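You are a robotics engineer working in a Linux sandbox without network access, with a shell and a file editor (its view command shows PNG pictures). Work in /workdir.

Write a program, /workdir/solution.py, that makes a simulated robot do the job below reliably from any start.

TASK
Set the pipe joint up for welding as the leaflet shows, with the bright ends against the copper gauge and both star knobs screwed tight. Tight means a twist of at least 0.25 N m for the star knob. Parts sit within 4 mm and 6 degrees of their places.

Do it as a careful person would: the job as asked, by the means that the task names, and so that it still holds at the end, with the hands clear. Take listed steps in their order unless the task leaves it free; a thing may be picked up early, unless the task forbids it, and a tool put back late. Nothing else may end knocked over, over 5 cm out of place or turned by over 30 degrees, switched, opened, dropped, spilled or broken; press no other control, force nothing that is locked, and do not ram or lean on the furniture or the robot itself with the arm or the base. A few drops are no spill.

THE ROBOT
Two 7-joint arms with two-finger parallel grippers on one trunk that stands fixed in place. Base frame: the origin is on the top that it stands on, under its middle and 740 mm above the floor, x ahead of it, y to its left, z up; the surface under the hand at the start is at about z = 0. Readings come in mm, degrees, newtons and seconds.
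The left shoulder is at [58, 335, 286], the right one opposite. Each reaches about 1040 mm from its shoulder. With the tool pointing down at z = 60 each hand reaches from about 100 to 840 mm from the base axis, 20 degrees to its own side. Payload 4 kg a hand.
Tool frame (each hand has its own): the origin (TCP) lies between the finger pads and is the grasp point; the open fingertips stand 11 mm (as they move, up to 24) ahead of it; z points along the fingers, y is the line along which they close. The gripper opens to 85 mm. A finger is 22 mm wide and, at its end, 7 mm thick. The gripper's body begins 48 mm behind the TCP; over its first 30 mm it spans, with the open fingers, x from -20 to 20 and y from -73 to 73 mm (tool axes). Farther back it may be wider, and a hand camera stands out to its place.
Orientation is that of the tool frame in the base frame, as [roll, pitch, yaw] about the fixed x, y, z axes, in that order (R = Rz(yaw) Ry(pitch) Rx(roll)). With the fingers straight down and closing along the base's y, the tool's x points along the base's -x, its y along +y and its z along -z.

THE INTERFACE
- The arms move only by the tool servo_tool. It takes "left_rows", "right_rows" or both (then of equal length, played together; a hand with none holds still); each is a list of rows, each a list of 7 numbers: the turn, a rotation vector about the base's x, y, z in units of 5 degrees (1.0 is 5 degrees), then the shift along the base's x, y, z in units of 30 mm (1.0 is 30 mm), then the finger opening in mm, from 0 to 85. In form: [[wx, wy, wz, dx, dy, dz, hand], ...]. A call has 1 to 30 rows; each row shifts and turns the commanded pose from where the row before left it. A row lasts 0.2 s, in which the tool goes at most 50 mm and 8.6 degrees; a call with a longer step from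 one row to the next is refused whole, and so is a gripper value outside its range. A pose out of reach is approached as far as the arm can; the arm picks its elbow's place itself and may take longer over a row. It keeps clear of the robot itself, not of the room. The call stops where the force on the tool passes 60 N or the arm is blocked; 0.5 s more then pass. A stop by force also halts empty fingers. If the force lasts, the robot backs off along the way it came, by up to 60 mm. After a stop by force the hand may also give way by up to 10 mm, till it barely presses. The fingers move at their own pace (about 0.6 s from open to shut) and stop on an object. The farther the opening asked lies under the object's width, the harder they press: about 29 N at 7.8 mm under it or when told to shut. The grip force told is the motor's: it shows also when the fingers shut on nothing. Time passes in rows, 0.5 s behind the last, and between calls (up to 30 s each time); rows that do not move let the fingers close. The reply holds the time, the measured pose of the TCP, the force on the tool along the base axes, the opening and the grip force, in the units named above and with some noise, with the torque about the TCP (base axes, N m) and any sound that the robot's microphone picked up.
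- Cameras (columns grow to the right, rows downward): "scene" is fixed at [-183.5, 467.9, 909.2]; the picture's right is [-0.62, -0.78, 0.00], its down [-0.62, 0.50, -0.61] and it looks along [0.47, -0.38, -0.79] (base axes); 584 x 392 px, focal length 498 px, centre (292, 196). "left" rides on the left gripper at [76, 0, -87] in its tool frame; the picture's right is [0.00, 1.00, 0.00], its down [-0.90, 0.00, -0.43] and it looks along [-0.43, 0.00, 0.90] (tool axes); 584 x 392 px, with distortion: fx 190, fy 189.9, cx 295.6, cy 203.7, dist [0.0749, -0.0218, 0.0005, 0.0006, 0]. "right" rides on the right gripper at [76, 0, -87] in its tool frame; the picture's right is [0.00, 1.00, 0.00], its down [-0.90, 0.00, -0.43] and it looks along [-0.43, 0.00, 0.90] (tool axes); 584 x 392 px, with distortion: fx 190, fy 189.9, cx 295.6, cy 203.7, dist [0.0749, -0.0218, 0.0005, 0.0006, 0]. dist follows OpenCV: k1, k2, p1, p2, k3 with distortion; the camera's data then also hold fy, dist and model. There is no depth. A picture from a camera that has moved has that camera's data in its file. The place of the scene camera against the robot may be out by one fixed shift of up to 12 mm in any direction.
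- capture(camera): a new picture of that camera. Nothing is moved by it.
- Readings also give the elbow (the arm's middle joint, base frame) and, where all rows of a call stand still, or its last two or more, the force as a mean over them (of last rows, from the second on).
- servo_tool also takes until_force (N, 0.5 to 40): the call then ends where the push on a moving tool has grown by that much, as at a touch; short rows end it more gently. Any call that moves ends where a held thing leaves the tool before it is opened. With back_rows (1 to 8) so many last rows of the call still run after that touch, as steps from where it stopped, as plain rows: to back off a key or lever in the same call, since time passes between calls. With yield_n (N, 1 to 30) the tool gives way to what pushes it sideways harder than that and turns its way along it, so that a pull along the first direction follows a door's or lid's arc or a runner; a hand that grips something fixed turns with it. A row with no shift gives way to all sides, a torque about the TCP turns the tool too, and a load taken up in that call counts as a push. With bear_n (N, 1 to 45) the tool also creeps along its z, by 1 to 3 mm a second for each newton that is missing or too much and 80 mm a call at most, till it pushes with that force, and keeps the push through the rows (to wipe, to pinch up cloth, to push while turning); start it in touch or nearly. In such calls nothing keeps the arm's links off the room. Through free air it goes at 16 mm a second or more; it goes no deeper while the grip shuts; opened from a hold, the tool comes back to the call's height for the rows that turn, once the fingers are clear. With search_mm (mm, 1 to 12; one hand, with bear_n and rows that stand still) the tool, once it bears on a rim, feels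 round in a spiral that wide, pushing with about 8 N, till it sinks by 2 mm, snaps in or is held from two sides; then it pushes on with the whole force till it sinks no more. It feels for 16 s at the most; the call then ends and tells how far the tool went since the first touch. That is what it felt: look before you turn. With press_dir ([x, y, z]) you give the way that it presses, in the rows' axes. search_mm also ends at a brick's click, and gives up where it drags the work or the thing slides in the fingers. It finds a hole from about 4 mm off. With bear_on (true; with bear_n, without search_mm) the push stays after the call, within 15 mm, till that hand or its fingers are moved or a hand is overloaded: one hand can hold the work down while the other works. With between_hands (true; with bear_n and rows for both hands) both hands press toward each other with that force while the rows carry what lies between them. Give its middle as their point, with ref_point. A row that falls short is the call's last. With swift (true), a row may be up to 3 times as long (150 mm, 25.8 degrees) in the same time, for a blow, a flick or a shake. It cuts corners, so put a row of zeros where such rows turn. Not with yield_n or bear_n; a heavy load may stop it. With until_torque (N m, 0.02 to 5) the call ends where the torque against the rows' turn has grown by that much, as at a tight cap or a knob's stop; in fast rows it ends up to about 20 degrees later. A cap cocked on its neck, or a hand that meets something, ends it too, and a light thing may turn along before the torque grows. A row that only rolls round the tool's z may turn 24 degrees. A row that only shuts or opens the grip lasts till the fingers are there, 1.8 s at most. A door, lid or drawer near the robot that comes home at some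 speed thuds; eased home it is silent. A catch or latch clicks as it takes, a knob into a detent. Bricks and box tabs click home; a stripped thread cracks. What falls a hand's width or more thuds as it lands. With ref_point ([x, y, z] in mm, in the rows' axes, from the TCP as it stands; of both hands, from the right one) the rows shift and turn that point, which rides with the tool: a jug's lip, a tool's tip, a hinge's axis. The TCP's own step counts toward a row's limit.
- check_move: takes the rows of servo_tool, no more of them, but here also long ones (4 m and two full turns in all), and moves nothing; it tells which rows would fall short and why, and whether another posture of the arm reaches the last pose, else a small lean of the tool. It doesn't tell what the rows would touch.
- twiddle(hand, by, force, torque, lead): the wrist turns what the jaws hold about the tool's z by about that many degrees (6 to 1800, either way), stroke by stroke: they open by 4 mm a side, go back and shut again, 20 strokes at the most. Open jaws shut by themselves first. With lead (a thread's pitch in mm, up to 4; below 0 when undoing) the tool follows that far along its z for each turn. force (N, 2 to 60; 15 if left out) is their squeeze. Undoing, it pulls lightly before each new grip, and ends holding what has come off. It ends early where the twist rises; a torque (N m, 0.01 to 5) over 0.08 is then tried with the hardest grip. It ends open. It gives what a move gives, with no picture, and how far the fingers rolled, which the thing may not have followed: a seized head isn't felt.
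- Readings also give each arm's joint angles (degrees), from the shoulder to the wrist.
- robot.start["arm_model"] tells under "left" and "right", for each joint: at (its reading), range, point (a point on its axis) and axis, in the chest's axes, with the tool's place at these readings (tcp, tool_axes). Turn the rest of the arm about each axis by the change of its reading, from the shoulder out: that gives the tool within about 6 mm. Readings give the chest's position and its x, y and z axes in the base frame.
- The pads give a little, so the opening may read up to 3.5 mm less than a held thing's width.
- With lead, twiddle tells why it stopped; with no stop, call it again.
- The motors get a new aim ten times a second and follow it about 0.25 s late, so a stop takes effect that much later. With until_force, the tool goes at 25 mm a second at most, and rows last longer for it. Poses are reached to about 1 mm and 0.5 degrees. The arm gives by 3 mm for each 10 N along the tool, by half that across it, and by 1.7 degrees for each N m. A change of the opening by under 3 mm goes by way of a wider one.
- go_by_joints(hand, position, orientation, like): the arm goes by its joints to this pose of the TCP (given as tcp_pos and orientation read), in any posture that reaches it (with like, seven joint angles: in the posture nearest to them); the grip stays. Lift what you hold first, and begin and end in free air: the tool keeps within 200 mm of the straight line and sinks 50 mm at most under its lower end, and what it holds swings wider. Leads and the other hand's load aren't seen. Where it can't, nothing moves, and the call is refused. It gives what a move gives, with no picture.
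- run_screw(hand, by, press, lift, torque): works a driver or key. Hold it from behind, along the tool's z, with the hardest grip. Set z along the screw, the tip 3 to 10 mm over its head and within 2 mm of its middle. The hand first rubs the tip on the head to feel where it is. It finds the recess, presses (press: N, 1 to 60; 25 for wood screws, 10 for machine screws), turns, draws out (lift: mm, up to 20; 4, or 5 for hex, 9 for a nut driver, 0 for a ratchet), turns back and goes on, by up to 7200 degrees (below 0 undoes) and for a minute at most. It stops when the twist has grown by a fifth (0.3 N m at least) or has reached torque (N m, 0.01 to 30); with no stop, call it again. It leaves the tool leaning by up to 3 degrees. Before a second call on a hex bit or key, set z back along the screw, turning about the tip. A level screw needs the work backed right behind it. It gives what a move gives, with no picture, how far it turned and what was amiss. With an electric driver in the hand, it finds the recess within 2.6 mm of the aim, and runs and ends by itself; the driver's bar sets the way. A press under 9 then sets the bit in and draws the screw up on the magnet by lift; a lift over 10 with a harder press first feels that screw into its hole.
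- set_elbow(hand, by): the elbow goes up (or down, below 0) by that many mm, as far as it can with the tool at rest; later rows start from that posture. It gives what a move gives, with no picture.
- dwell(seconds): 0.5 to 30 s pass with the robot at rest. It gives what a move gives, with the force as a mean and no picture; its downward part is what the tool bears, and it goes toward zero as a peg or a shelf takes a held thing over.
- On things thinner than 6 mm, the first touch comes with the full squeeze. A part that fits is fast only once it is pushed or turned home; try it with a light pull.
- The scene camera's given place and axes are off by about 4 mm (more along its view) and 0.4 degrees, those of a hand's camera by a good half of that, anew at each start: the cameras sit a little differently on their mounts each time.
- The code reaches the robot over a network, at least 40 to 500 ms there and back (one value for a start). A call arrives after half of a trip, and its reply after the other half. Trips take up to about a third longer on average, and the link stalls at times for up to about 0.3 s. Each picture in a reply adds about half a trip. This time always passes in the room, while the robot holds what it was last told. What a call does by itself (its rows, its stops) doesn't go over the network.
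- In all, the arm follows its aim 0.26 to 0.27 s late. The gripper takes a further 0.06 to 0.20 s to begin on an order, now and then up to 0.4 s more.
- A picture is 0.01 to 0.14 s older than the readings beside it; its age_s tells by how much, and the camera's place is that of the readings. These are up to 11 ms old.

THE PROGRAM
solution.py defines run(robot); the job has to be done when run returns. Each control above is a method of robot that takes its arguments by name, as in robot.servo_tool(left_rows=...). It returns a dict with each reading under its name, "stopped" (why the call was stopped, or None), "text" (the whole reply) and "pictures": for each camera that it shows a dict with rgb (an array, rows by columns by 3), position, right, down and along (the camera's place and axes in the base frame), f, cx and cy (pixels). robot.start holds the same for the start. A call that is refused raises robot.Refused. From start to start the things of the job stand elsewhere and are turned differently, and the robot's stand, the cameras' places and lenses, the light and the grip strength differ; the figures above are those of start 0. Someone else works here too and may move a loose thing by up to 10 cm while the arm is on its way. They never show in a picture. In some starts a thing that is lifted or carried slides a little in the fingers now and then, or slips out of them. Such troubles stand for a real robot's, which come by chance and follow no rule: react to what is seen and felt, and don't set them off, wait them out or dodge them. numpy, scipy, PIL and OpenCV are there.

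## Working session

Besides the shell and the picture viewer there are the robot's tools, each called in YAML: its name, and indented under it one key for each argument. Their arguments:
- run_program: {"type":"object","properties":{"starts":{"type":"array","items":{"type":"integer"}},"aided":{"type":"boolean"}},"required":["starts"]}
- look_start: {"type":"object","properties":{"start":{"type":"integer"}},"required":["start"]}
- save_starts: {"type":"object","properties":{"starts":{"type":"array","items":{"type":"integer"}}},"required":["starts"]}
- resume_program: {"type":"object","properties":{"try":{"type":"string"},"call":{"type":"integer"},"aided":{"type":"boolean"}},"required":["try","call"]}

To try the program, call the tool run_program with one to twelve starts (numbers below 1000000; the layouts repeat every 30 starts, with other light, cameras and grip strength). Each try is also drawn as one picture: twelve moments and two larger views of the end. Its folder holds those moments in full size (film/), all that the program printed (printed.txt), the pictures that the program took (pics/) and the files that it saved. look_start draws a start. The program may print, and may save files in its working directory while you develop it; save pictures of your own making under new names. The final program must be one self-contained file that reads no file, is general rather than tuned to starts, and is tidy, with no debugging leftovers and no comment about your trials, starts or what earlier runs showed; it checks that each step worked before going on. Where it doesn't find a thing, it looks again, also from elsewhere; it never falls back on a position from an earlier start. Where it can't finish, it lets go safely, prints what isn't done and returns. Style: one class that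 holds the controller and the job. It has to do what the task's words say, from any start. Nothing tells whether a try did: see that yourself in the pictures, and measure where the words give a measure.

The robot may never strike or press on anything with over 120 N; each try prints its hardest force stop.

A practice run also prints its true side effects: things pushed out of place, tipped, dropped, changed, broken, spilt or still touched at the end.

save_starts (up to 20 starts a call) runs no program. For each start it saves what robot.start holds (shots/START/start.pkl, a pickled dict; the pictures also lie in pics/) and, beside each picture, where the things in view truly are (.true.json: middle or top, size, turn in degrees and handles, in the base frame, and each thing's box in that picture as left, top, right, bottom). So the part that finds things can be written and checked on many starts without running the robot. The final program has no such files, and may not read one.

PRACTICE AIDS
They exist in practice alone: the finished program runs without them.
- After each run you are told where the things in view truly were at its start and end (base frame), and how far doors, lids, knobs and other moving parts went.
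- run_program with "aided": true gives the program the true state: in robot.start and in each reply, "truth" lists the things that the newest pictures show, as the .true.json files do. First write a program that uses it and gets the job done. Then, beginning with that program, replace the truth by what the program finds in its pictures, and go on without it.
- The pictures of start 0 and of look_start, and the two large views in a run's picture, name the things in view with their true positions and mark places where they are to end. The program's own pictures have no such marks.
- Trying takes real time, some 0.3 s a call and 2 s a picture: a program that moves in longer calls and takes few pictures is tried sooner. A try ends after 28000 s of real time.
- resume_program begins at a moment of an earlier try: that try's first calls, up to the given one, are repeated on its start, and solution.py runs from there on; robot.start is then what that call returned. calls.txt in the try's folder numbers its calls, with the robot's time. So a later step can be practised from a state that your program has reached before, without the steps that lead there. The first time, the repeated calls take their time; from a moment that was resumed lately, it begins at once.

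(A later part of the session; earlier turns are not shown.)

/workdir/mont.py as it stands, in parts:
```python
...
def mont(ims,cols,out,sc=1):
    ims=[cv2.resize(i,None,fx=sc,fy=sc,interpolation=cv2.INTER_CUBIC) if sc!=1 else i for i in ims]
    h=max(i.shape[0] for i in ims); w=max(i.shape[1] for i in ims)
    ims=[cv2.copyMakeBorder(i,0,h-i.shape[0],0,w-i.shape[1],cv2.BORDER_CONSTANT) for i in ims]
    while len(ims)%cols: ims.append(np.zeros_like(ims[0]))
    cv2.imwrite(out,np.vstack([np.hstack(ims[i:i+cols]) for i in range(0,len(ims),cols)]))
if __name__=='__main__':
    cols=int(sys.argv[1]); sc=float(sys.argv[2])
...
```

```bash
cd /workdir; d=$(ls -d runs/* | tail -1); grep -v '^left_\|^right_\|^chest' $d/printed.txt | cut -c1-700 | sed 's/\[\] \[.*//'
```

```text
    start [ 435.6 -324.9  280.8] elbow [218.2, -551.7, 605.1] off -221 [-52.  42. -93.  98.  42.  86. 134.] 0.0 None
move left [350 400 300] -> [349.2 401.1 299.8] ang 0.2 F [-0.1, -0.2, -0.3] open 85.2 None t 4.7 
     [349.2 401.1 299.8] elbow [96.5, 587.7, 615.9] off 238 [ -79.   39. -108.  107.   37.   88.  144.] 4.7 None
move right [ 400 -300  230] -> [ 399.  -300.3  229.7] ang 0.22 F [0.1, 0.3, -0.2] open 85.4 None t 5.7 
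     [ 399.  -300.3  229.7] elbow [221.4, -549.2, 608.9] off -230 [-51.  41. -92. 110.  43.  77. 126.] 5.7 None
   zero [398.9, -300.6, 229.8] [-180.0, 0.0, 180.0] 6.5
   zero [398.9, -300.6, 229.8] [-180.0, 0.0, 180.0] 7.4
   zero [398.9, -300.6, 229.8] [-180.0, 0.0, 180.0] 8.9
    dwell [ 398.9 -300.6  229.8] elbow [222.3, -551.9, 605.6] off -232 [-52.  41. -92. 110.  43.  77. 126.] 11.5 None
    elbow up [ 399.4 -300.1  229.7] elbow [146.0, -406.0, 689.5] off -80 [-37.  16. -52. 110.  14.  61. 159.] 13.8 None
ng: 85.4
right hand out of reach, approached as far as the arm can: row 1
move right [ 400 -300  150] -> [ 398.6 -300.4  151.2] ang 0.1 F [-0.6, 0.9, 0.0] open 85.4 None t 14.8 
     [ 398.6 -300.4  151.2] elbow [199.9, -419.9, 672.1] off -99 [-30.  24. -45. 118.  23.  47. 151.] 14.8 None
move right [ 330 -330  150] -> [ 329.7 -329.5  150. ] ang 0.3 F [0.1, -0.1, 0.1] open 85.4 None t 15.9 
     [ 329.7 -329.5  150. ] elbow [132.9, -407.7, 692.0] off -74 [-42.  15. -50. 130.  18.  41. 160.] 15.9 None
move right [ 330 -330  230] -> [ 332.4 -330.1  229. ] ang 0.1 F [-0.1, 0.4, 0.3] open 85.4 None t 17.1 
     [ 332.4 -330.1  229. ] elbow [67.0, -352.1, 704.3] off -17 [-53.   4. -55. 120.   4.  58. 177.] 17.1 None
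move right [ 330 -330  330] -> [ 330.4 -331.9  329.5] ang 0.17 F [0.2, -0.3, -0.2] open 85.4 None t 18.8 
     [ 330.4 -331.9  329.5] elbow [36.6, -435.1, 694.4] off -100 [ -94.   16. -109.  106.   15.   80.  162.] 18.8 None
move right [ 400 -450  230] -> [ 401.6 -449.6  229.1] ang 0.62 F [-0.1, 0.3, -0.2] open 85.4 None t 20.4 
     [ 401.6 -449.6  229.1] elbow [125.2, -565.6, 630.6] off -198 [-72.  36. -82. 106.  38.  73. 159.] 20.4 None
move right [ 350 -100  230] -> [348.1 -98.3 230.5] ang 0.32 F [0.4, -0.1, -0.4] open 85.4 None t 22.9 
     [348.1 -98.3 230.5] elbow [251.3, -370.8, 659.7] off -150 [ -9.  28. -69. 105.  29.  68. 110.] 22.9 None
move right [200   0 230] -> [ 1.994e+02 -2.000e-01  2.313e+02] ang 0.46 F [0.1, 0.0, -0.3] open 85.4 None t 24.5 
     [ 1.994e+02 -2.000e-01  2.313e+02] elbow [224.2, -284.2, 671.1] off -134 [ 19.  25. -67. 107.  26.  66.  85.] 24.5 None
move right [ 400 -300  230] -> [ 399.9 -303.1  231.7] ang 0.67 F [-0.1, 0.4, -0.2] open 85.4 None t 27.3 
     [ 399.9 -303.1  231.7] elbow [180.0, -501.8, 652.7] off -176 [-52.  31. -81. 109.  32.  69. 140.] 27.3 None
    gbj [ 329.3 -330.2  230.4] elbow [63.8, -358.4, 704.3] off -23 [-63.   4. -66. 120.   5.  58. 175.] 29.9 None
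.0, 0.3, -0.5]
move right [ 330 -330  150] -> [ 330.7 -329.4  148.7] ang 0.22 F [0.2, 0.4, -0.1] open 85.4 None t 31.1 
     [ 330.7 -329.4  148.7] elbow [140.0, -425.1, 687.5] off -92 [-47.  18. -57. 129.  22.  43. 155.] 31.1 None
move right [ 330 -330  330] -> [ 330.1 -329.3  332.8] ang 0.32 F [-0.8, 0.3, -0.9] open 85.4 None t 33.2 
     [ 330.1 -329.3  332.8] elbow [40.0, -434.3, 691.9] off -99 [ -94.   16. -110.  105.   15.   80.  161.] 33.2 None
move right [ 400 -450  230] -> [ 401.1 -450.4  227.1] ang 0.1 F [0.4, -0.1, -0.4] open 85.4 None t 34.8 
     [ 401.1 -450.4  227.1] elbow [124.9, -566.5, 624.6] off -198 [-72.  36. -82. 106.  38.  72. 158.] 34.8 None
move right [ 350 -100  230] -> [ 347.8 -100.6  230.4] ang 0.22 F [0.4, 0.1, 0.3] open 85.4 None t 37.4 
     [ 347.8 -100.6  230.4] elbow [250.8, -375.0, 658.9] off -153 [-10.  28. -70. 105.  29.  67. 111.] 37.4 None
move right [ 400 -300  230] -> [ 399.9 -299.5  229.8] ang 0.35 F [-0.2, 0.0, -0.7] open 85.4 None t 39.2 
     [ 399.9 -299.5  229.8] elbow [181.1, -490.7, 655.7] off -167 [-51.  30. -79. 109.  31.  68. 140.] 39.2 None
    gbj [ 350.  -299.4  230. ] elbow [86.4, -331.1, 703.3] off 0 [ 12.   3.   7. 119.  -0.  58.  -6.] 47.3 None
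e: [0.0, 0.3, -0.4]
move right [ 350 -300  150] -> [ 350.9 -300.9  149.5] ang 0.1 F [-0.3, -0.3, 0.1] open 85.4 None t 48.5 
     [ 350.9 -300.9  149.5] elbow [144.9, -308.2, 695.4] off 17 [ 16.  12.  13. 128.  -4.  41.  -1.] 48.5 None
move right [ 330 -330  330] -> [ 328.2 -330.4  332.9] ang 0.41 F [-0.1, 0.2, 1.3] open 85.4 None t 50.1 
     [ 328.2 -330.4  332.9] elbow [15.9, -348.1, 703.8] off -12 [ 15.  -6.  14. 108.   1.  78.  -2.] 50.1 None
move right [ 400 -450  230] -> [ 401.1 -450.4  226.1] ang 0.45 F [-0.1, -0.8, -1.0] open 85.4 None t 51.9 
     [ 401.1 -450.4  226.1] elbow [157.8, -334.6, 696.8] off 32 [  1.  13.  25. 109.  -6.  60.  27.] 51.9 None
move right [ 350 -100  230] -> [349.8 -96.8 232.2] ang 0.22 F [-0.1, -0.5, -0.6] open 85.4 None t 55.0 
     [349.8 -96.8 232.2] elbow [133.9, -266.7, 695.4] off 5 [ 44.  13.   6. 106.  -2.  61. -36.] 55.0 None
move right [200   0 230] -> [198.8  -3.6 231.8] ang 0.5 F [0.2, 0.6, 0.4] open 85.4 None t 56.6 
     [198.8  -3.6 231.8] elbow [100.3, -255.6, 695.6] off -8 [ 64.  12.  -4. 108.   1.  60. -68.] 56.6 None
{'stopped': None, 'text': 'right hand would fall short: row 1 (row 1: joint 4 at its end (1 is at the shoulder); short by 113.0 mm and 0.0 degrees; no clear posture reaches the last pose from here; it does with the tool turned by [-11.0, 11.0, 0.0] degrees about the base axes)', 'right hand would fall short': 'row 1 (row 1: joint 4 at its end (1 is at the shoulder); short by 113.0 mm and 0.0 degrees; no clear posture reaches the last pose from here; it does with the tool turned by [-11.0, 11.0, 0.0] degrees about the base axes)'}
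move right [200   0  35] -> [202.7   0.3  31.8] ang 0.33 F [0.3, 0.4, -0.4] open 85.4 None t 59.1 
   zero [202.6, 0.2, 31.7] [-179.9, 0.3, -0.1] 60.3
move right [200   0   0] -> [198.3   1.9  10.9] ang 0.22 F [-1.1, 0.1, 0.8] open 85.4 stopped in row 13 (right hand): the force on the tool changed by as much as was asked; the commanded pose now lies on the row's line, as far along as the tool got t 63.4 
0], [0.0, 1.0, 0.0], [0.0, 0.0, 1.0]]
stopped in row 13 (right hand): the force on the tool changed by as much as was asked; the commanded pose now lies on the row's line, as far along as the tool got
   zero [199.2, 2.1, 11.0] [-179.8, 0.0, 0.2] 64.6
   F [1.2, -1.0, -0.1]
move right [200   0  35] -> [199.6  -0.3  34.8] ang 0.3 F [1.4, -0.5, 0.6] open 85.4 None t 65.4 
move right [200   0  35] -> [199.8  -0.2  35.4] ang 0.42 F [-0.2, -0.2, 0.2] open 70.6 None t 66.7 
   zero [199.8, -0.2, 35.3] [-179.7, 0.0, -0.3] 67.9
move right [200   0   0] -> [200.    0.2  16.4] ang 0.47 F [0.8, -0.7, 0.9] open 70.6 stopped in row 12 (right hand): the force on the tool changed by as much as was asked; the commanded pose now lies on the row's line, as far along as the tool got t 70.8 

   zero [200.0, 0.3, 16.4] [179.7, 0.2, 0.2] 72.0
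   F [0.3, 0.0, -0.5]
move right [200   0  35] -> [ 1.988e+02 -1.000e-01  3.510e+01] ang 0.42 F [-0.3, 0.6, -0.1] open 70.6 None t 73.0 
move right [200   0  35] -> [200.    0.3  35. ] ang 0.49 F [-0.6, -0.5, -0.2] open 50.4 None t 74.3 
   zero [200.0, 0.3, 35.1] [-179.8, 0.4, 0.2] 75.5
move right [200   0   0] -> [201.6  -0.5  21.2] ang 0.46 F [-0.3, -0.1, 0.1] open 50.4 stopped in row 9 (right hand): the force on the tool changed by as much as was asked; the commanded pose now lies on the row's line, as far along as the tool got t 78.1 

   zero [201.6, -0.5, 21.3] [-179.8, 0.4, 0.2] 79.3
   F [0.1, -0.8, -0.2]
move right [200   0  35] -> [199.3  -0.4  36.1] ang 0.36 F [0.3, 0.2, 0.1] open 50.4 None t 80.1 
move right [200   0  35] -> [1.994e+02 1.000e-01 3.440e+01] ang 0.44 F [0.0, -0.1, 0.4] open 30.1 None t 81.4 
   zero [199.4, 0.1, 34.5] [180.0, -0.3, -0.3] 82.6
move right [200   0   0] -> [200.5   1.   23.5] ang 0.41 F [0.4, -0.4, -0.2] open 29.9 stopped in row 7 (right hand): the force on the tool changed by as much as was asked; the commanded pose now lies on the row's line, as far along as the tool got t 84.7 

   zero [201.1, 0.2, 23.7] [179.8, 0.2, -0.3] 85.9
   F [0.2, 0.2, 0.1]
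move right [200   0  35] -> [ 1.989e+02 -1.000e-01  3.470e+01] ang 0.36 F [0.6, 0.5, -0.2] open 30.4 None t 86.7 
move right [200   0  35] -> [200.4   0.5  35.6] ang 0.41 F [0.0, -0.2, -0.3] open 10.1 None t 88.0 
   zero [200.4, 0.5, 35.7] [179.8, 0.2, -0.3] 89.2
move right [200   0   0] -> [200.4   1.   24.4] ang 0.33 F [-0.2, -1.0, 0.9] open 10.1 stopped in row 7 (right hand): the force on the tool changed by as much as was asked; the commanded pose now lies on the row's line, as far along as the tool got t 91.2 

   zero [200.5, 1.1, 24.4] [179.9, 0.1, -0.3] 92.4
   F [0.5, 0.0, 0.5]
move right [200   0  35] -> [199.9  -0.6  35.4] ang 0.25 F [0.6, -0.5, -0.3] open 10.0 None t 93.2 
move right [200   0  35] -> [199.8  -0.5  35.4] ang 0.25 F [0.8, 0.2, 0.4] open 0.3 None t 94.5 
   zero [199.8, -0.5, 35.4] [179.9, 0.1, 0.2] 95.8
move right [200   0   0] -> [199.7  -0.2  23.9] ang 0.28 F [-0.6, -0.2, 1.5] open 0.3 stopped in row 8 (right hand): the force on the tool changed by as much as was asked; the commanded pose now lies on the row's line, as far along as the tool got t 97.8 

   zero [199.7, -0.0, 23.9] [-179.8, 0.0, 0.2] 99.0
   F [-0.2, 0.0, -0.1]
move right [200   0  35] -> [199.8  -0.3  35.2] ang 0.42 F [-0.2, 0.5, -0.5] open 0.3 None t 100.0 
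```

```bash
cd /workdir; cat > base.py <<'E'
import numpy as np, pickle, time
from scipy.spatial.transform import Rotation as Rot
def Rz(a): return Rot.from_euler('z',a,degrees=True).as_matrix()
def Ry(a): return Rot.from_euler('y',a,degrees=True).as_matrix()
def Rx(a): return Rot.from_euler('x',a,degrees=True).as_matrix()
DOWN=np.diag([-1.,1.,-1.])
def D(yaw,tilt=0): return Rz(yaw)@np.diag([1.,-1,-1])@Ry(tilt)   # yaw: direction of the camera side
def tip(o): return np.sqrt(57.15**2-(o/2-4.9)**2)-32.4
def ik(h,p,R):
    sg=1 if h=='left' else -1
    v=np.array(p)-309.4*R[:,2]-[60,330*sg,286]; d=np.linalg.norm(v); L1,L2=420.8,314.4
    az=np.degrees(np.arctan2(v[1],v[0]))
    q4=np.degrees(np.arccos(np.clip((d*d-L1*L1-L2*L2)/(2*L1*L2),-1,1)))
    q2=np.degrees(np.arctan2(np.hypot(v[0],v[1]),v[2])-np.arctan2(L2*np.sin(np.radians(q4)),L1+L2*np.cos(np.radians(q4))))
    a,b,c=Rot.from_matrix((Rz(az)@Ry(q2+q4)).T@R@Rz(180)).as_euler('ZYZ',degrees=True)
    return [float(x) for x in (-sg*az,q2,0,q4,sg*a,b,sg*c)]
class B:
    def __init__(s,robot):
        s.robot=robot; s.r=robot.start; s.open={h:min(85,s.r[h+'_opening']) for h in ('left','right')}; s.shots=[]
    def pose(s,h):
        return np.array(s.r[h+'_tcp_pos'],float), Rot.from_euler('xyz',s.r[h+'_orientation'],degrees=True).as_matrix()
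    def go(s,h,p,R):
        q=ik(h,p,R)
        try: s.r=s.robot.go_by_joints(hand=h,position=[float(x) for x in p],orientation=Rot.from_matrix(R).as_euler('xyz',degrees=True).tolist(),like=q)
        except s.robot.Refused as e: print('REFUSED',h,p,np.round(q),e); return False
        if np.abs(np.array(s.r[h+'_joint angles'])-q).max()>8 or s.r['stopped']: print('go',h,p,np.round(q),s.r[h+'_joint angles'],s.r['stopped'])
        return True
    def move(s,h,p,R=None,o=None,step=40,turn=8,say=False,**kw):
        p0,R0=s.pose(h)
        if R is None: R=R0
        if o is not None: s.open[h]=o
        d=np.array(p,float)-p0; w=Rot.from_matrix(R@R0.T).as_rotvec(degrees=True)
        n=int(max(1,np.ceil(np.linalg.norm(d)/step),np.ceil(np.linalg.norm(w)/turn)))
        row=[*(w/n/5),*(d/n/30),s.open[h]]
        while n>0:
            k=min(n,30); n-=k
            s.r=s.robot.servo_tool(**{h+'_rows':[[float(x) for x in row]]*k},**kw)
            if s.r['stopped']: break
        p1,R1=s.pose(h)
        if say or s.r['stopped']: print('move',h,np.round(p,1).tolist(),'->',p1.tolist(),'ang',np.round(np.linalg.norm(Rot.from_matrix(R@R1.T).as_rotvec(degrees=True)),2),'F',s.r[h+'_ft_force'],'open',s.r[h+'_opening'],str(s.r['stopped'])[:70])
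    def grip(s,h,o):
        s.open[h]=o; s.r=s.robot.servo_tool(**{h+'_rows':[[0,0,0,0,0,0,o]]*3})
    def shot(s,c,tag=''):
        r=s.robot.capture(camera=c)
        r['tag']=tag; s.shots.append(dict(r)); return r['pictures'][c]
    def save(s): pickle.dump(s.shots,open('shots.pkl','wb'))
E
cat > e3.py <<'E'
def run(robot):
    b=B(robot)
    print(robot.start['truth'][0] if isinstance(robot.start['truth'],list) else robot.start['truth'])
    park={'left':([300,400,400],D(0)),'right':([350,-330,400],D(0))}
    for h in park: b.go(h,*park[h])
    for h,sg in (('left',1),('right',-1)):
        for p,R in (([300,-50,170],D(0)),([300,-50,170],D(-sg*90)),([300,-50,170],D(180)),([300,-50,170],D(sg*60)),([290,-50,140],D(0,30))):
            b.go(h,p,R); b.shot(h,'cal')
        b.go(h,*park[h])
    # fine positioning test
    h='left'; b.go(h,[300,50,200],D(0)); p0,R0=b.pose(h); c=np.zeros(3)
    for d in [(0,0,-10),(0,0,-10),(.5,0,0),(.5,0,0),(.5,0,0),(-.5,0,0),(-.5,0,0),(0,.5,0),(0,.5,0),(0,-.5,0),(0,0,-1),(0,0,-1),(0,0,-1),(0,0,-5),(0,0,-5),(0,0,5),(0,0,-5),(0,0,5),(0,0,-5)]:
        b.r=robot.servo_tool(left_rows=[[0,0,0,*[x/30 for x in d],85]]); c+=d; p,R=b.pose(h)
        print(d,np.round(p-[300,50,200]-c,1),np.round(Rot.from_matrix(R@D(0).T).as_rotvec(degrees=True),1))
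    b.go(h,*park[h])
    def show(h,name,xy,ztip,yaw,w,o0):
        o='right' if h=='left' else 'left'; sg=1 if h=='left' else -1
        z=ztip+tip(w); R=D(yaw)
        b.go(h,[*xy,200],R); b.grip(h,o0); b.move(h,[*xy,z+75],R); b.shot(h,name+' hover')
        b.move(h,[*xy,z],R,step=10,until_force=5); b.shot(h,name+' at'); b.grip(h,0); print(name,b.r[h+'_opening'],b.r[h+'_gripper_force'],b.pose(h)[0]); pg,Rg=b.pose(h)
        b.move(h,[*xy,220],R,step=20); b.r=robot.dwell(seconds=1); print('  F',b.r[h+'_ft_force'],b.r[h+'_wrist_torque'],b.r[h+'_opening']); b.shot(h,name+' inhand')
        b.go(h,[400,0,400],D(0))
        RV=np.array([[0,0,1],[sg,0,0],[0,sg,0]],float).T
        b.go(o,[400,-sg*150,290],RV); b.move(o,[400,-sg*50,290],RV)
        b.shot(o,name+' side0'); b.go(h,[400,0,400],D(-sg*90)); b.shot(o,name+' side90')
        b.move(o,[400,-sg*150,290],RV); b.go(o,*park[o])
        b.go(h,[*xy,220],R); b.move(h,pg+[0,0,20],Rg); b.move(h,pg-[0,0,2],Rg,step=3,until_force=4); b.grip(h,o0); b.move(h,[*xy,220],R); b.go(h,*park[h]); b.grip(h,85)
    show('left','vee',(407,416),24,-83,50,75)
    show('left','knob',(290,386),8,0,36,55)
    show('right','pin',(396,-426),50,0,24,50)
    show('left','strap',(390,210),20,-90,24,50)
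    show('left','pipe',(309,210),22,-90,42,65)
    show('left','gauge',(390,320),80,0,3,30)
    b.save()
E
cat base.py e3.py > solution.py
```

```text
(no output)
```

run_program:
  starts: [1]
  aided: true

```text
start 1: the program ran to its end; ended at 512 s after 195 calls; force stops 0; side effects: none; picture: runs/006_start1/film.png
truly, at the start (base frame, mm): gold vee block middle [407.0, 416.0, 23.0], turned -83.0 degrees; red stop pin middle [128.0, 169.0, 31.0], turned 171.0 degrees; steel pipe end middle [309.0, 210.0, 30.0], turned 0.0 degrees; blue clamp strap middle [390.0, 210.0, 25.0], turned 0.0 degrees; gold vee block middle [136.0, -248.0, 23.0], turned 162.0 degrees; red stop pin middle [396.0, -426.0, 40.0], turned -55.0 degrees; steel pipe end middle [304.0, -296.0, 30.0], turned 177.0 degrees; blue clamp strap middle [385.0, -300.0, 25.0], turned -3.0 degrees; copper gap gauge middle [390.0, 320.0, 57.0], turned -90.0 degrees; star knob middle [290.0, 386.0, 11.0], turned -128.0 degrees; star knob middle [451.0, -357.0, 20.0], turned 111.0 degrees; leaflet middle [575.0, -50.0, 133.0], turned -90.0 degrees; fixture parts board middle [320.0, 250.0, 14.0], turned -90.0 degrees; fixture plate middle [315.0, -50.0, 60.0], turned -90.0 degrees; fixture parts board middle [313.0, -336.0, 14.0], turned -93.0 degrees
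truly, at the end (base frame, mm): gold vee block middle [407.0, 416.0, 23.0], turned -82.0 degrees; red stop pin middle [128.0, 169.0, 31.0], turned 171.0 degrees; steel pipe end middle [309.0, 210.0, 30.0], turned 0.0 degrees; blue clamp strap middle [390.0, 210.0, 25.0], turned 0.0 degrees; gold vee block middle [136.0, -248.0, 23.0], turned 162.0 degrees; red stop pin middle [397.0, -426.0, 40.0], turned -48.0 degrees; steel pipe end middle [304.0, -296.0, 30.0], turned 177.0 degrees; blue clamp strap middle [385.0, -300.0, 25.0], turned -3.0 degrees; copper gap gauge middle [390.0, 320.0, 57.0], turned -90.0 degrees; star knob middle [291.0, 387.0, 11.0], turned -128.0 degrees; star knob middle [451.0, -357.0, 20.0], turned 111.0 degrees; fixture parts board middle [313.0, -336.0, 14.0], turned -93.0 degrees; fixture parts board middle [320.0, 250.0, 14.0], turned -90.0 degrees; contact tip box middle [485.0, 500.0, 14.0], turned -90.0 degrees
50.0
solution.py:74: UserWarning: Gimbal lock detected. Setting third angle to zero since it is not possible to uniquely determine all angles.
  show('left','vee',(407,416),24,-83,50,75)
move left [406.3, 417.2, 42.8] -> [406.9, 416.4, 51.4] ang 0.64 F [-0.3, -0.4, -2.6] open 50.0 stopped in row 7 (left hand): the force on the tool changed by as much
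knob 38.0 19.4 [290.6 386.7  31.7]
  F [-0.4, 0.1, -0.9] [0.0, -0.01, 0.03] 38.0
solution.py:75: UserWarning: Gimbal lock detected. Setting third angle to zero since it is not possible to uniquely determine all angles.
  show('left','knob',(290,386),8,0,36,55)
move left [290.6, 386.7, 29.7] -> [291.3, 387.3, 31.7] ang 0.14 F [-1.2, 0.3, 0.6] open 38.0 stopped in row 8 (left hand): the force on the tool changed by as much
pin 24.4 19.5 [ 395.3 -426.4   74.6]
  F [-0.5, -0.5, -1.4] [-0.01, 0.02, 0.01] 24.4
solution.py:76: UserWarning: Gimbal lock detected. Setting third angle to zero since it is not possible to uniquely determine all angles.
  show('right','pin',(396,-426),50,0,24,50)
move right [395.3, -426.4, 72.6] -> [396.1, -426.5, 75.2] ang 0.22 F [0.6, 0.4, -2.1] open 23.5 stopped in row 8 (right hand): the force on the tool changed by as muc
strap 24.1 19.5 [390.  209.8  44.6]
  F [0.2, 0.2, -2.5] [-0.02, -0.02, 0.0] 24.1
solution.py:77: UserWarning: Gimbal lock detected. Setting third angle to zero since it is not possible to uniquely determine all angles.
  show('left','strap',(390,210),20,-90,24,50)
move left [390.0, 209.8, 42.6] -> [389.8, 210.2, 44.6] ang 0.1 F [-0.1, 0.1, -2.2] open 24.1 stopped in row 8 (left hand): the force on the tool changed by as much
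pipe 42.0 19.6 [309.9 210.   45.3]
  F [-0.8, 0.4, -2.9] [0.01, 0.03, -0.01] 42.0
solution.py:78: UserWarning: Gimbal lock detected. Setting third angle to zero since it is not possible to uniquely determine all angles.
  show('left','pipe',(309,210),22,-90,42,65)
move left [309.9, 210.0, 43.3] -> [309.7, 210.0, 45.6] ang 0.24 F [0.0, 0.9, -3.5] open 42.0 stopped in row 8 (left hand): the force on the tool changed by as much
gauge 2.5 15.3 [390.  319.5 105.4]
  F [-0.6, -0.1, -1.3] [-0.02, 0.01, -0.03] 2.5
solution.py:79: UserWarning: Gimbal lock detected. Setting third angle to zero since it is not possible to uniquely determine all angles.
  show('left','gauge',(390,320),80,0,3,30)
move left [390.0, 319.5, 103.4] -> [390.4, 320.1, 107.9] ang 0.14 F [-0.9, 0.3, 0.0] open 2.5 stopped in row 8 (left hand): the force on the tool changed by as much
```

```bash
cd /workdir; head -32 runs/006_start1/printed.txt | cut -c1-200; python3 -c "
import pickle,mont,cv2
S=pickle.load(open('runs/006_start1/shots.pkl','rb'))
I={s['tag']:list(s['pictures'].values())[0]['rgb'][:,:,::-1] for s in S}
N=['vee','knob','pin','strap','pipe','gauge']
mont.mont([I[n+' '+k][10:230,190:400] for k in ('side0','side90') for n in N]+[I[n+' inhand'][130:350,190:400] for n in N],6,'v/m.png',1.4)
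"
```

```text
{'name': 'gold vee block', 'centre': [407.0, 416.0, 23.0], 'size': [70.0, 50.0, 46.0], 'yaw': -83.0, 'tilt': 0, 'foot_top_z': [0.0, 46.0]}
(0, 0, -10) [ 0.2  0.8 -0.2] [0.2 0.  0.2]
(0, 0, -10) [ 0.1 -0.2 -0.3] [0.1 0.  0.2]
(0.5, 0, 0) [-0.5 -0.2  0. ] [ 0.1 -0.1  0.2]
(0.5, 0, 0) [ 0.  -0.6 -0.3] [ 0.1 -0.1  0.2]
(0.5, 0, 0) [-0.6 -0.7 -0.3] [ 0.1 -0.1  0.2]
(-0.5, 0, 0) [-0.1 -0.7 -0.2] [ 0.1 -0.1  0.2]
(-0.5, 0, 0) [-0.4 -0.5 -0.4] [ 0.1 -0.1  0.2]
(0, 0.5, 0) [-0.3  0.2 -0.3] [ 0.1 -0.1  0.2]
(0, 0.5, 0) [-0.3 -0.3 -0.3] [ 0.1 -0.1  0.2]
(0, -0.5, 0) [-0.3  0.2 -0.3] [ 0.1 -0.1  0.2]
(0, 0, -1) [-0.3  0.  -0.3] [ 0.1 -0.1  0.2]
(0, 0, -1) [-0.3  0.2 -0.4] [ 0.1 -0.1  0.2]
(0, 0, -1) [-0.3  0.2 -0.5] [ 0.1 -0.1  0.2]
(0, 0, -5) [-0.4  0.1  0.3] [0.2 0.  0.2]
(0, 0, -5) [ 0.1  0.9 -0.4] [0.1 0.  0.2]
(0, 0, 5) [-0.2  0.4  0.4] [ 0.1 -0.1  0.2]
(0, 0, -5) [ 0.2  0.1 -0.2] [ 0.1 -0.1  0.2]
(0, 0, 5) [-0.2  0.6 -0.2] [ 0.1 -0.1  0.2]
(0, 0, -5) [0.3 0.1 0.1] [ 0.1 -0.1  0.2]
vee 50.0 19.7 [406.3 417.2  44.8]
  F [-0.6, 0.5, -3.4] [-0.02, -0.03, -0.02] 50.0
solution.py:74: UserWarning: Gimbal lock detected. Setting third angle to zero since it is not possible to uniquely determine all angles.
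  show('left','vee',(407,416),24,-83,50,75)
move left [406.3, 417.2, 42.8] -> [406.9, 416.4, 51.4] ang 0.64 F [-0.3, -0.4, -2.6] open 50.0 stopped in row 7 (left hand): the force on the tool changed by as much
knob 38.0 19.4 [290.6 386.7  31.7]
  F [-0.4, 0.1, -0.9] [0.0, -0.01, 0.03] 38.0
solution.py:75: UserWarning: Gimbal lock detected. Setting third angle to zero since it is not possible to uniquely determine all angles.
  show('left','knob',(290,386),8,0,36,55)
move left [290.6, 386.7, 29.7] -> [291.3, 387.3, 31.7] ang 0.14 F [-1.2, 0.3, 0.6] open 38.0 stopped in row 8 (left hand): the force on the tool changed by as much
pin 24.4 19.5 [ 395.3 -426.4   74.6]
  F [-0.5, -0.5, -1.4] [-0.01, 0.02, 0.01] 24.4
```

View /workdir/v/m.png

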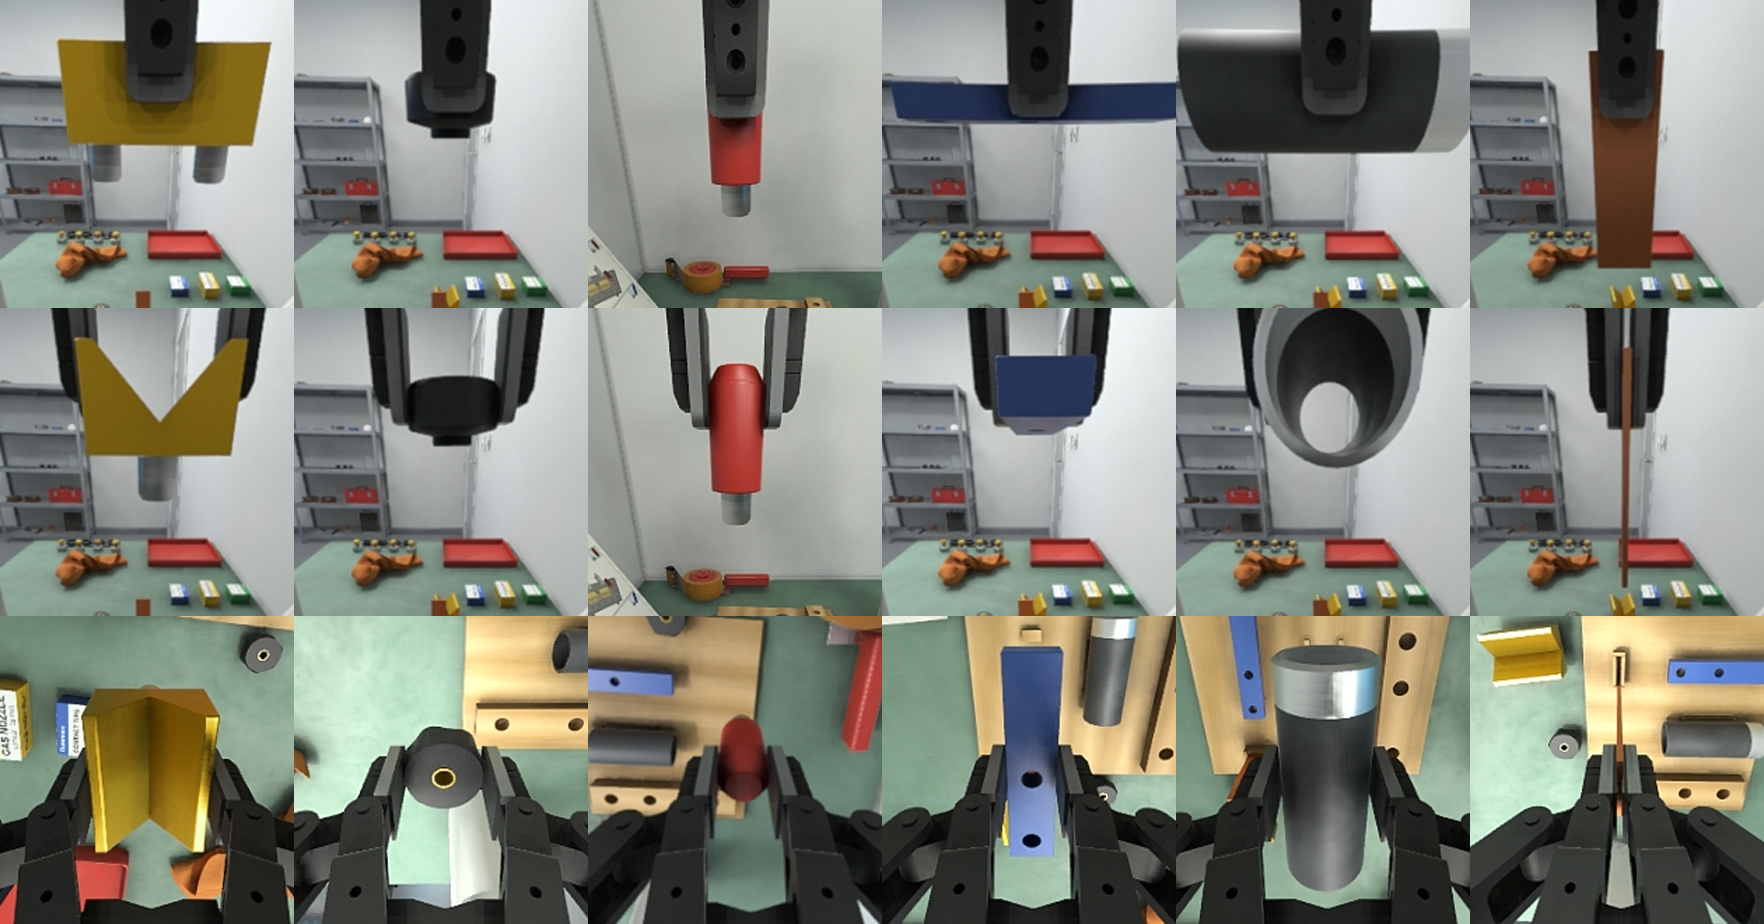

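```bash
cd /workdir; mkdir -p src; cat > src/a_geom.py <<'E'
"""Sets a pipe joint up for welding on a fixture plate, in the order of the leaflet.

Lengths are in mm, angles in degrees, poses are 4 x 4 matrices. The plate's frame has its origin
on the plate's top under the gauge slot, x toward the clamp posts and y along the pipes.
"""
import itertools
from types import SimpleNamespace

import cv2
import numpy as np
from scipy import ndimage
from scipy.optimize import least_squares
from scipy.spatial.transform import Rotation

HANDS = ("left", "right")
SIDE = {"left": 1, "right": -1}


# ---------------------------------------------------------------- poses

def shift(x=0.0, y=0.0, z=0.0):
    pose = np.eye(4)
    pose[:3, 3] = x, y, z
    return pose


def turn(x=0.0, y=0.0, z=0.0):
    """The pose that turns by the rotation vector (x, y, z)."""
    pose = np.eye(4)
    pose[:3, :3] = cv2.Rodrigues(np.radians(np.array([x, y, z], float)))[0]
    return pose


def nudge(six):
    return shift(*six[:3]) @ turn(*six[3:])


def inverse(pose):
    out = np.eye(4)
    out[:3, :3] = pose[:3, :3].T
    out[:3, 3] = -pose[:3, :3].T @ pose[:3, 3]
    return out


def apply(pose, points):
    return np.asarray(points, float) @ pose[:3, :3].T + pose[:3, 3]


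def rotvec(pose):
    return Rotation.from_matrix(pose[:3, :3]).as_rotvec(degrees=True)


def apart(a, b):
    """Distance and angle between two poses."""
    return np.linalg.norm(a[:3, 3] - b[:3, 3]), np.linalg.norm(rotvec(inverse(a) @ b))


def heading(vector):
    return np.degrees(np.arctan2(vector[1], vector[0]))


def pointing_down(yaw, lean=0.0):
    """A tool with its camera toward yaw; with lean above 0 the wrist leans to the camera's side."""
    return turn(z=yaw) @ turn(y=lean) @ turn(x=180)


def box(xs, ys, zs):
    return np.array(list(itertools.product(xs, ys, zs)), float)


def circle(radius, z, count=32, x=0.0, y=0.0):
    angle = np.arange(count) * 2 * np.pi / count
    return np.c_[x + radius * np.cos(angle), y + radius * np.sin(angle), np.full(count, float(z))]


def lathe(profile, x=0.0, y=0.0):
    """The corners of a round solid, given by (radius, z) pairs."""
    return np.vstack([circle(radius, z, x=x, y=y) for radius, z in profile])


# ---------------------------------------------------------------- cameras

def project(view, points):
    """Pixels of points of the base frame."""
    local = (np.asarray(points, float) - view.pose[:3, 3]) @ view.pose[:3, :3]
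    depth = np.maximum(local[..., 2], 1.0)
    x, y = local[..., 0] / depth, local[..., 1] / depth
    square = np.minimum(x * x + y * y, 4.0)
    k1, k2, p1, p2, k3 = view.dist
    gain = 1 + square * (k1 + square * (k2 + square * k3))
    u = x * gain + 2 * p1 * x * y + p2 * (square + 2 * x * x)
    v = y * gain + 2 * p2 * x * y + p1 * (square + 2 * y * y)
    pixels = np.stack([view.lens[0, 0] * u + view.lens[0, 2], view.lens[1, 1] * v + view.lens[1, 2]], -1)
    return np.clip(pixels, -5000, 5000)


def on_level(view, pixels, z):
    """Where the rays of these pixels meet the height z."""
    pixels = np.asarray(pixels, float).reshape(-1, 1, 2)
    flat = cv2.undistortPointsIter(pixels, view.lens, view.dist, None, None, (3, 20, 1e-5)).reshape(-1, 2)
    rays = np.c_[flat, np.ones(len(flat))] @ view.pose[:3, :3].T
    return view.pose[:3, 3] + rays * ((z - view.pose[2, 3]) / np.minimum(rays[:, 2], -1e-3))[:, None]


def sample(image, pixels):
    """An image's values at these pixels; zero outside the picture."""
    shape = pixels.shape[:-1]
    flat = pixels.reshape(-1, 2).astype(np.float32)
    count = len(flat)
    grid = np.pad(flat, ((0, 256 - count % 256), (0, 0))).reshape(-1, 256, 2)
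    values = cv2.remap(image, grid, None, cv2.INTER_LINEAR)
    return values.reshape(-1, *image.shape[2:])[:count].reshape(*shape, *image.shape[2:])


def tool_pose(reply, hand):
    pose = shift(*reply[hand + "_tcp_pos"])
    pose[:3, :3] = Rotation.from_euler("xyz", reply[hand + "_orientation"], degrees=True).as_matrix()
    return pose


def camera_pose(picture):
    pose = shift(*picture["position"])
    axes = np.array([picture["right"], picture["down"], picture["along"]], float).T
    pose[:3, :3] = Rotation.from_matrix(axes).as_matrix()
    return pose
E
cat > t1.py <<'E'
exec(open('src/a_geom.py').read())
import pickle,mont
np.set_printoptions(suppress=True,precision=2,linewidth=150)
S=pickle.load(open('runs/006_start1/shots.pkl','rb'))
def mk(s):
    h,p=list(s['pictures'].items())[0]
    return SimpleNamespace(hand=h,rgb=p['rgb'],raw=camera_pose(p),pose=camera_pose(p),lens=np.array([[p['f'],0,p['cx']],[0,p['fy'],p['cy']],[0,0,1]]),dist=np.array(p['dist']),tag=s['tag'],tool={k:tool_pose(s,k) for k in HANDS},opening=s[h+'_opening'])
V=[mk(s) for s in S]
HOLES=box((-50,0,50),range(-125,126,50),(0,))
def holes(v,T):
    g=cv2.cvtColor(v.rgb,cv2.COLOR_RGB2GRAY).astype(np.float32); out=[]
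    X,Y=np.meshgrid(np.arange(-15,15.1,.5),np.arange(-15,15.1,.5),indexing='ij')
    for hh in HOLES:
        pt=sample(g,project(v,apply(T,hh+np.stack([X,Y,0*X],-1))))
        bg=np.median(pt[np.hypot(X,Y)>12]); lo=np.percentile(pt,8); m=pt<(bg+lo)/2; A=m.sum()*.25
        if 170<A<240 and not m[np.hypot(X,Y)>14.5].any(): out.append((hh,project(v,apply(T,hh+[X[m].mean(),Y[m].mean(),0]))))
    return np.array([o[0] for o in out]),np.array([o[1] for o in out])
C=[v for v in V if v.tag=='cal']
x=np.r_[300,-50,30,0,np.zeros(12)]
for it in range(2):
    O=[holes(v,shift(*x[:3])@turn(z=x[3])) for v in C]
    def f(x):
        for v in V: v.pose=v.raw@nudge(x[4:10] if v.hand=='left' else x[10:16])
        return np.concatenate([(project(v,apply(shift(*x[:3])@turn(z=x[3]),P))-uv).ravel() for v,(P,uv) in zip(C,O)])
    r=least_squares(f,x,loss='soft_l1',f_scale=.2); x=r.x; f(x)
PL=shift(*x[:3])@turn(z=x[3])
def rect(v,T,xs,ys,res=.2,gain=1.,grid=10):
    X,Y=np.meshgrid(np.arange(xs[0],xs[1],res),np.arange(ys[1],ys[0],-res))
    uv=project(v,apply(T,np.stack([X,Y,0*X],-1))).astype(np.float32)
    im=np.clip(cv2.remap(v.rgb,uv,None,cv2.INTER_CUBIC)[:,:,::-1]*gain,0,255).astype(np.uint8).copy()
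    for a in range(int(np.ceil(xs[0]/grid))*grid,int(xs[1]),grid):
        for b in range(int(np.ceil(ys[0]/grid))*grid,int(ys[1]),grid):
            cv2.circle(im,(int(round((a-xs[0])/res)),int(round((ys[1]-b)/res))),1,(255,0,255),-1)
        cv2.putText(im,str(a),(int((a-xs[0])/res)-8,im.shape[0]-3),0,.33,(0,255,255))
    for b in range(int(np.ceil(ys[0]/grid))*grid,int(ys[1]),grid): cv2.putText(im,str(b),(0,int((ys[1]-b)/res)+3),0,.33,(0,255,255))
    return im
G={v.tag:v for v in V}
if __name__=='__main__':
    print(x,np.median(abs(r.fun)),r.fun.std(),[len(o[0]) for o in O])
    for v in V[:12:2]: m=inverse(v.tool[v.hand])@v.raw; print(m[:3,3],rotvec(m))
    ims=[]
    for n,k,d in (('vee','side0',25),('vee','side90',35),('knob','side0',0),('pin','side90',0),('pipe','side90',55),('strap','side90',56)):
        v=G[n+' '+k]; T=v.tool['right' if v.hand=='left' else 'left']
        F=np.eye(4); nrm=np.array([0,1,0] if k=='side0' else [1,0,0.]); c=apply(inverse(T),v.pose[:3,3]); nrm=nrm*np.sign(nrm@c)
        F[:3,1]=[0,0,-1]; F[:3,2]=nrm; F[:3,0]=np.cross(F[:3,1],nrm); F[:3,3]=nrm*d
        ims.append(rect(v,T@F,(-45,45),(-70,15),.18,1.5))
    mont.mont(ims,3,'v/m.png')
E
python3 t1.py
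```

```text
Traceback (most recent call last):
  File "/workdir/t1.py", line 8, in <module>
    V=[mk(s) for s in S]
       ~~^^^
  File "/workdir/t1.py", line 7, in mk
    return SimpleNamespace(hand=h,rgb=p['rgb'],raw=camera_pose(p),pose=camera_pose(p),lens=np.array([[p['f'],0,p['cx']],[0,p['fy'],p['cy']],[0,0,1]]),dist=np.array(p['dist']),tag=s['tag'],tool={k:tool_pose(s,k) for k in HANDS},opening=s[h+'_opening'])
                                                                                                                                                                                                    ~~~~~~~~~^^^^^
  File "<string>", line 116, in tool_pose
KeyError: 'left_tcp_pos'
```

View /workdir/v/m.png

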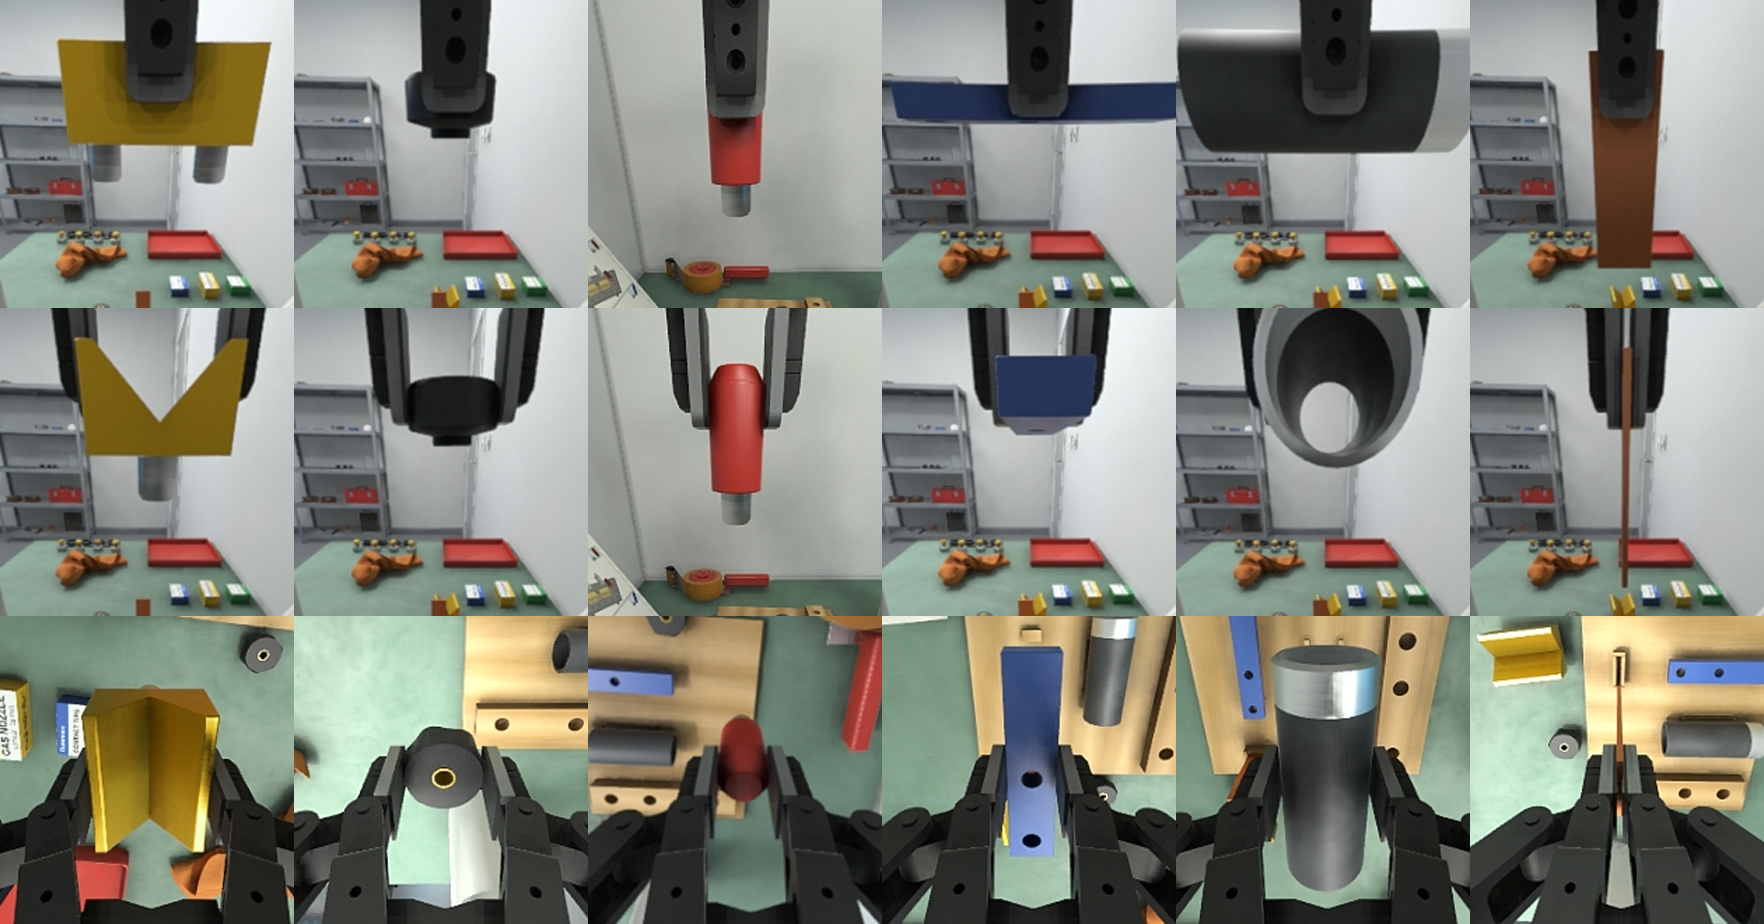

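```bash
cd /workdir; python3 -c "
import pickle
S=pickle.load(open('runs/006_start1/shots.pkl','rb'))
for i in (0,5,13): print(S[i]['tag'],list(S[i].keys())); print(S[i]['text'][:200])
S=pickle.load(open('runs/004_start1/shots.pkl','rb'))
print(list(S[0].keys()),S[0]['text'])
"; head -20 runs/006_start1/calls.txt
```

```text
cal ['stopped', 'text', 'taken', 'truth', 'pictures', 'tag']
taken
cal ['stopped', 'text', 'taken', 'truth', 'pictures', 'tag']
taken
vee side0 ['stopped', 'text', 'taken', 'truth', 'pictures', 'tag']
taken
['stopped', 'text', 'taken', 'pictures', 'tag'] taken
1 6.8 s go_by_joints
2 15.2 s go_by_joints
3 19.8 s go_by_joints
4 20.0 s capture
5 25.5 s go_by_joints
6 25.7 s capture
7 31.3 s go_by_joints
8 31.5 s capture
9 44.5 s go_by_joints
10 44.8 s capture
11 48.2 s go_by_joints
12 48.4 s capture
13 56.1 s go_by_joints
14 59.5 s go_by_joints
15 59.8 s capture
16 65.3 s go_by_joints
17 65.5 s capture
18 71.0 s go_by_joints
19 71.2 s capture
20 84.2 s go_by_joints
```

```bash
cd /workdir; sed -i "s/r\['tag'\]=tag; s.shots.append(dict(r))/r['tag']=tag; s.shots.append({**s.r,**r})/" base.py
python3 - <<'E'
s=open('t1.py').read()
s=s.replace(",tool={k:tool_pose(s,k) for k in HANDS},opening=s[h+'_opening'])",")")
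s=s.replace("    for v in V[:12:2]: m=inverse(v.tool[v.hand])@v.raw; print(m[:3,3],rotvec(m))","""    for k in range(5):
        d=pickle.load(open(f'shots/{k}/start.pkl','rb'))
        for h in HANDS: m=inverse(tool_pose(d,h))@camera_pose(d['pictures'][h]); print(k,m[:3,3],m[:3,2]*100,[d['pictures'][h][q] for q in ('f','cx','cy')])""")
s=s.replace("T=v.tool['right' if v.hand=='left' else 'left']","T=shift(400,0,400)@pointing_down(0 if k=='side0' else (90 if v.hand=='left' else -90))")
open('t1.py','w').write(s)
E
python3 t1.py
```

```text
[299.7  -50.53  29.78   0.54  -1.34   1.14  -1.69   0.19   0.2   -0.34  -3.63   0.24  -1.22   0.02   0.2   -0.33] 0.10084489194277069 0.16505890764053832 [16, 13, 17, 15, 9, 16, 16, 17, 13, 9]
0 [ 76.8  -0.6 -86.9] [-43.09  -0.04  90.24] [190.0, 295.6, 203.7]
0 [ 76.5   -0.27 -86.6 ] [-43.09  -0.07  90.24] [190.0, 295.6, 203.7]
1 [ 75.8  -0.7 -86.7] [-43.04   0.18  90.26] [190.0, 295.6, 203.7]
1 [ 75.85  -0.15 -86.43] [-42.94   0.11  90.31] [190.0, 295.6, 203.7]
2 [ 76.25  -1.07 -86.93] [-42.99  -0.16  90.29] [190.0, 295.6, 203.7]
2 [ 76.5  -0.5 -86.8] [-43.05  -0.09  90.26] [190.0, 295.6, 203.7]
3 [ 74.6  -0.4 -86.8] [-43.09  -0.05  90.24] [190.0, 295.6, 203.7]
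3 [ 74.95  -0.3  -86.33] [-43.01   0.01  90.28] [190.0, 295.6, 203.7]
4 [ 76.6   -0.67 -86.9 ] [-42.98  -0.16  90.29] [190.0, 295.6, 203.7]
4 [ 76.25  -0.3  -86.63] [-42.93  -0.08  90.32] [190.0, 295.6, 203.7]
```

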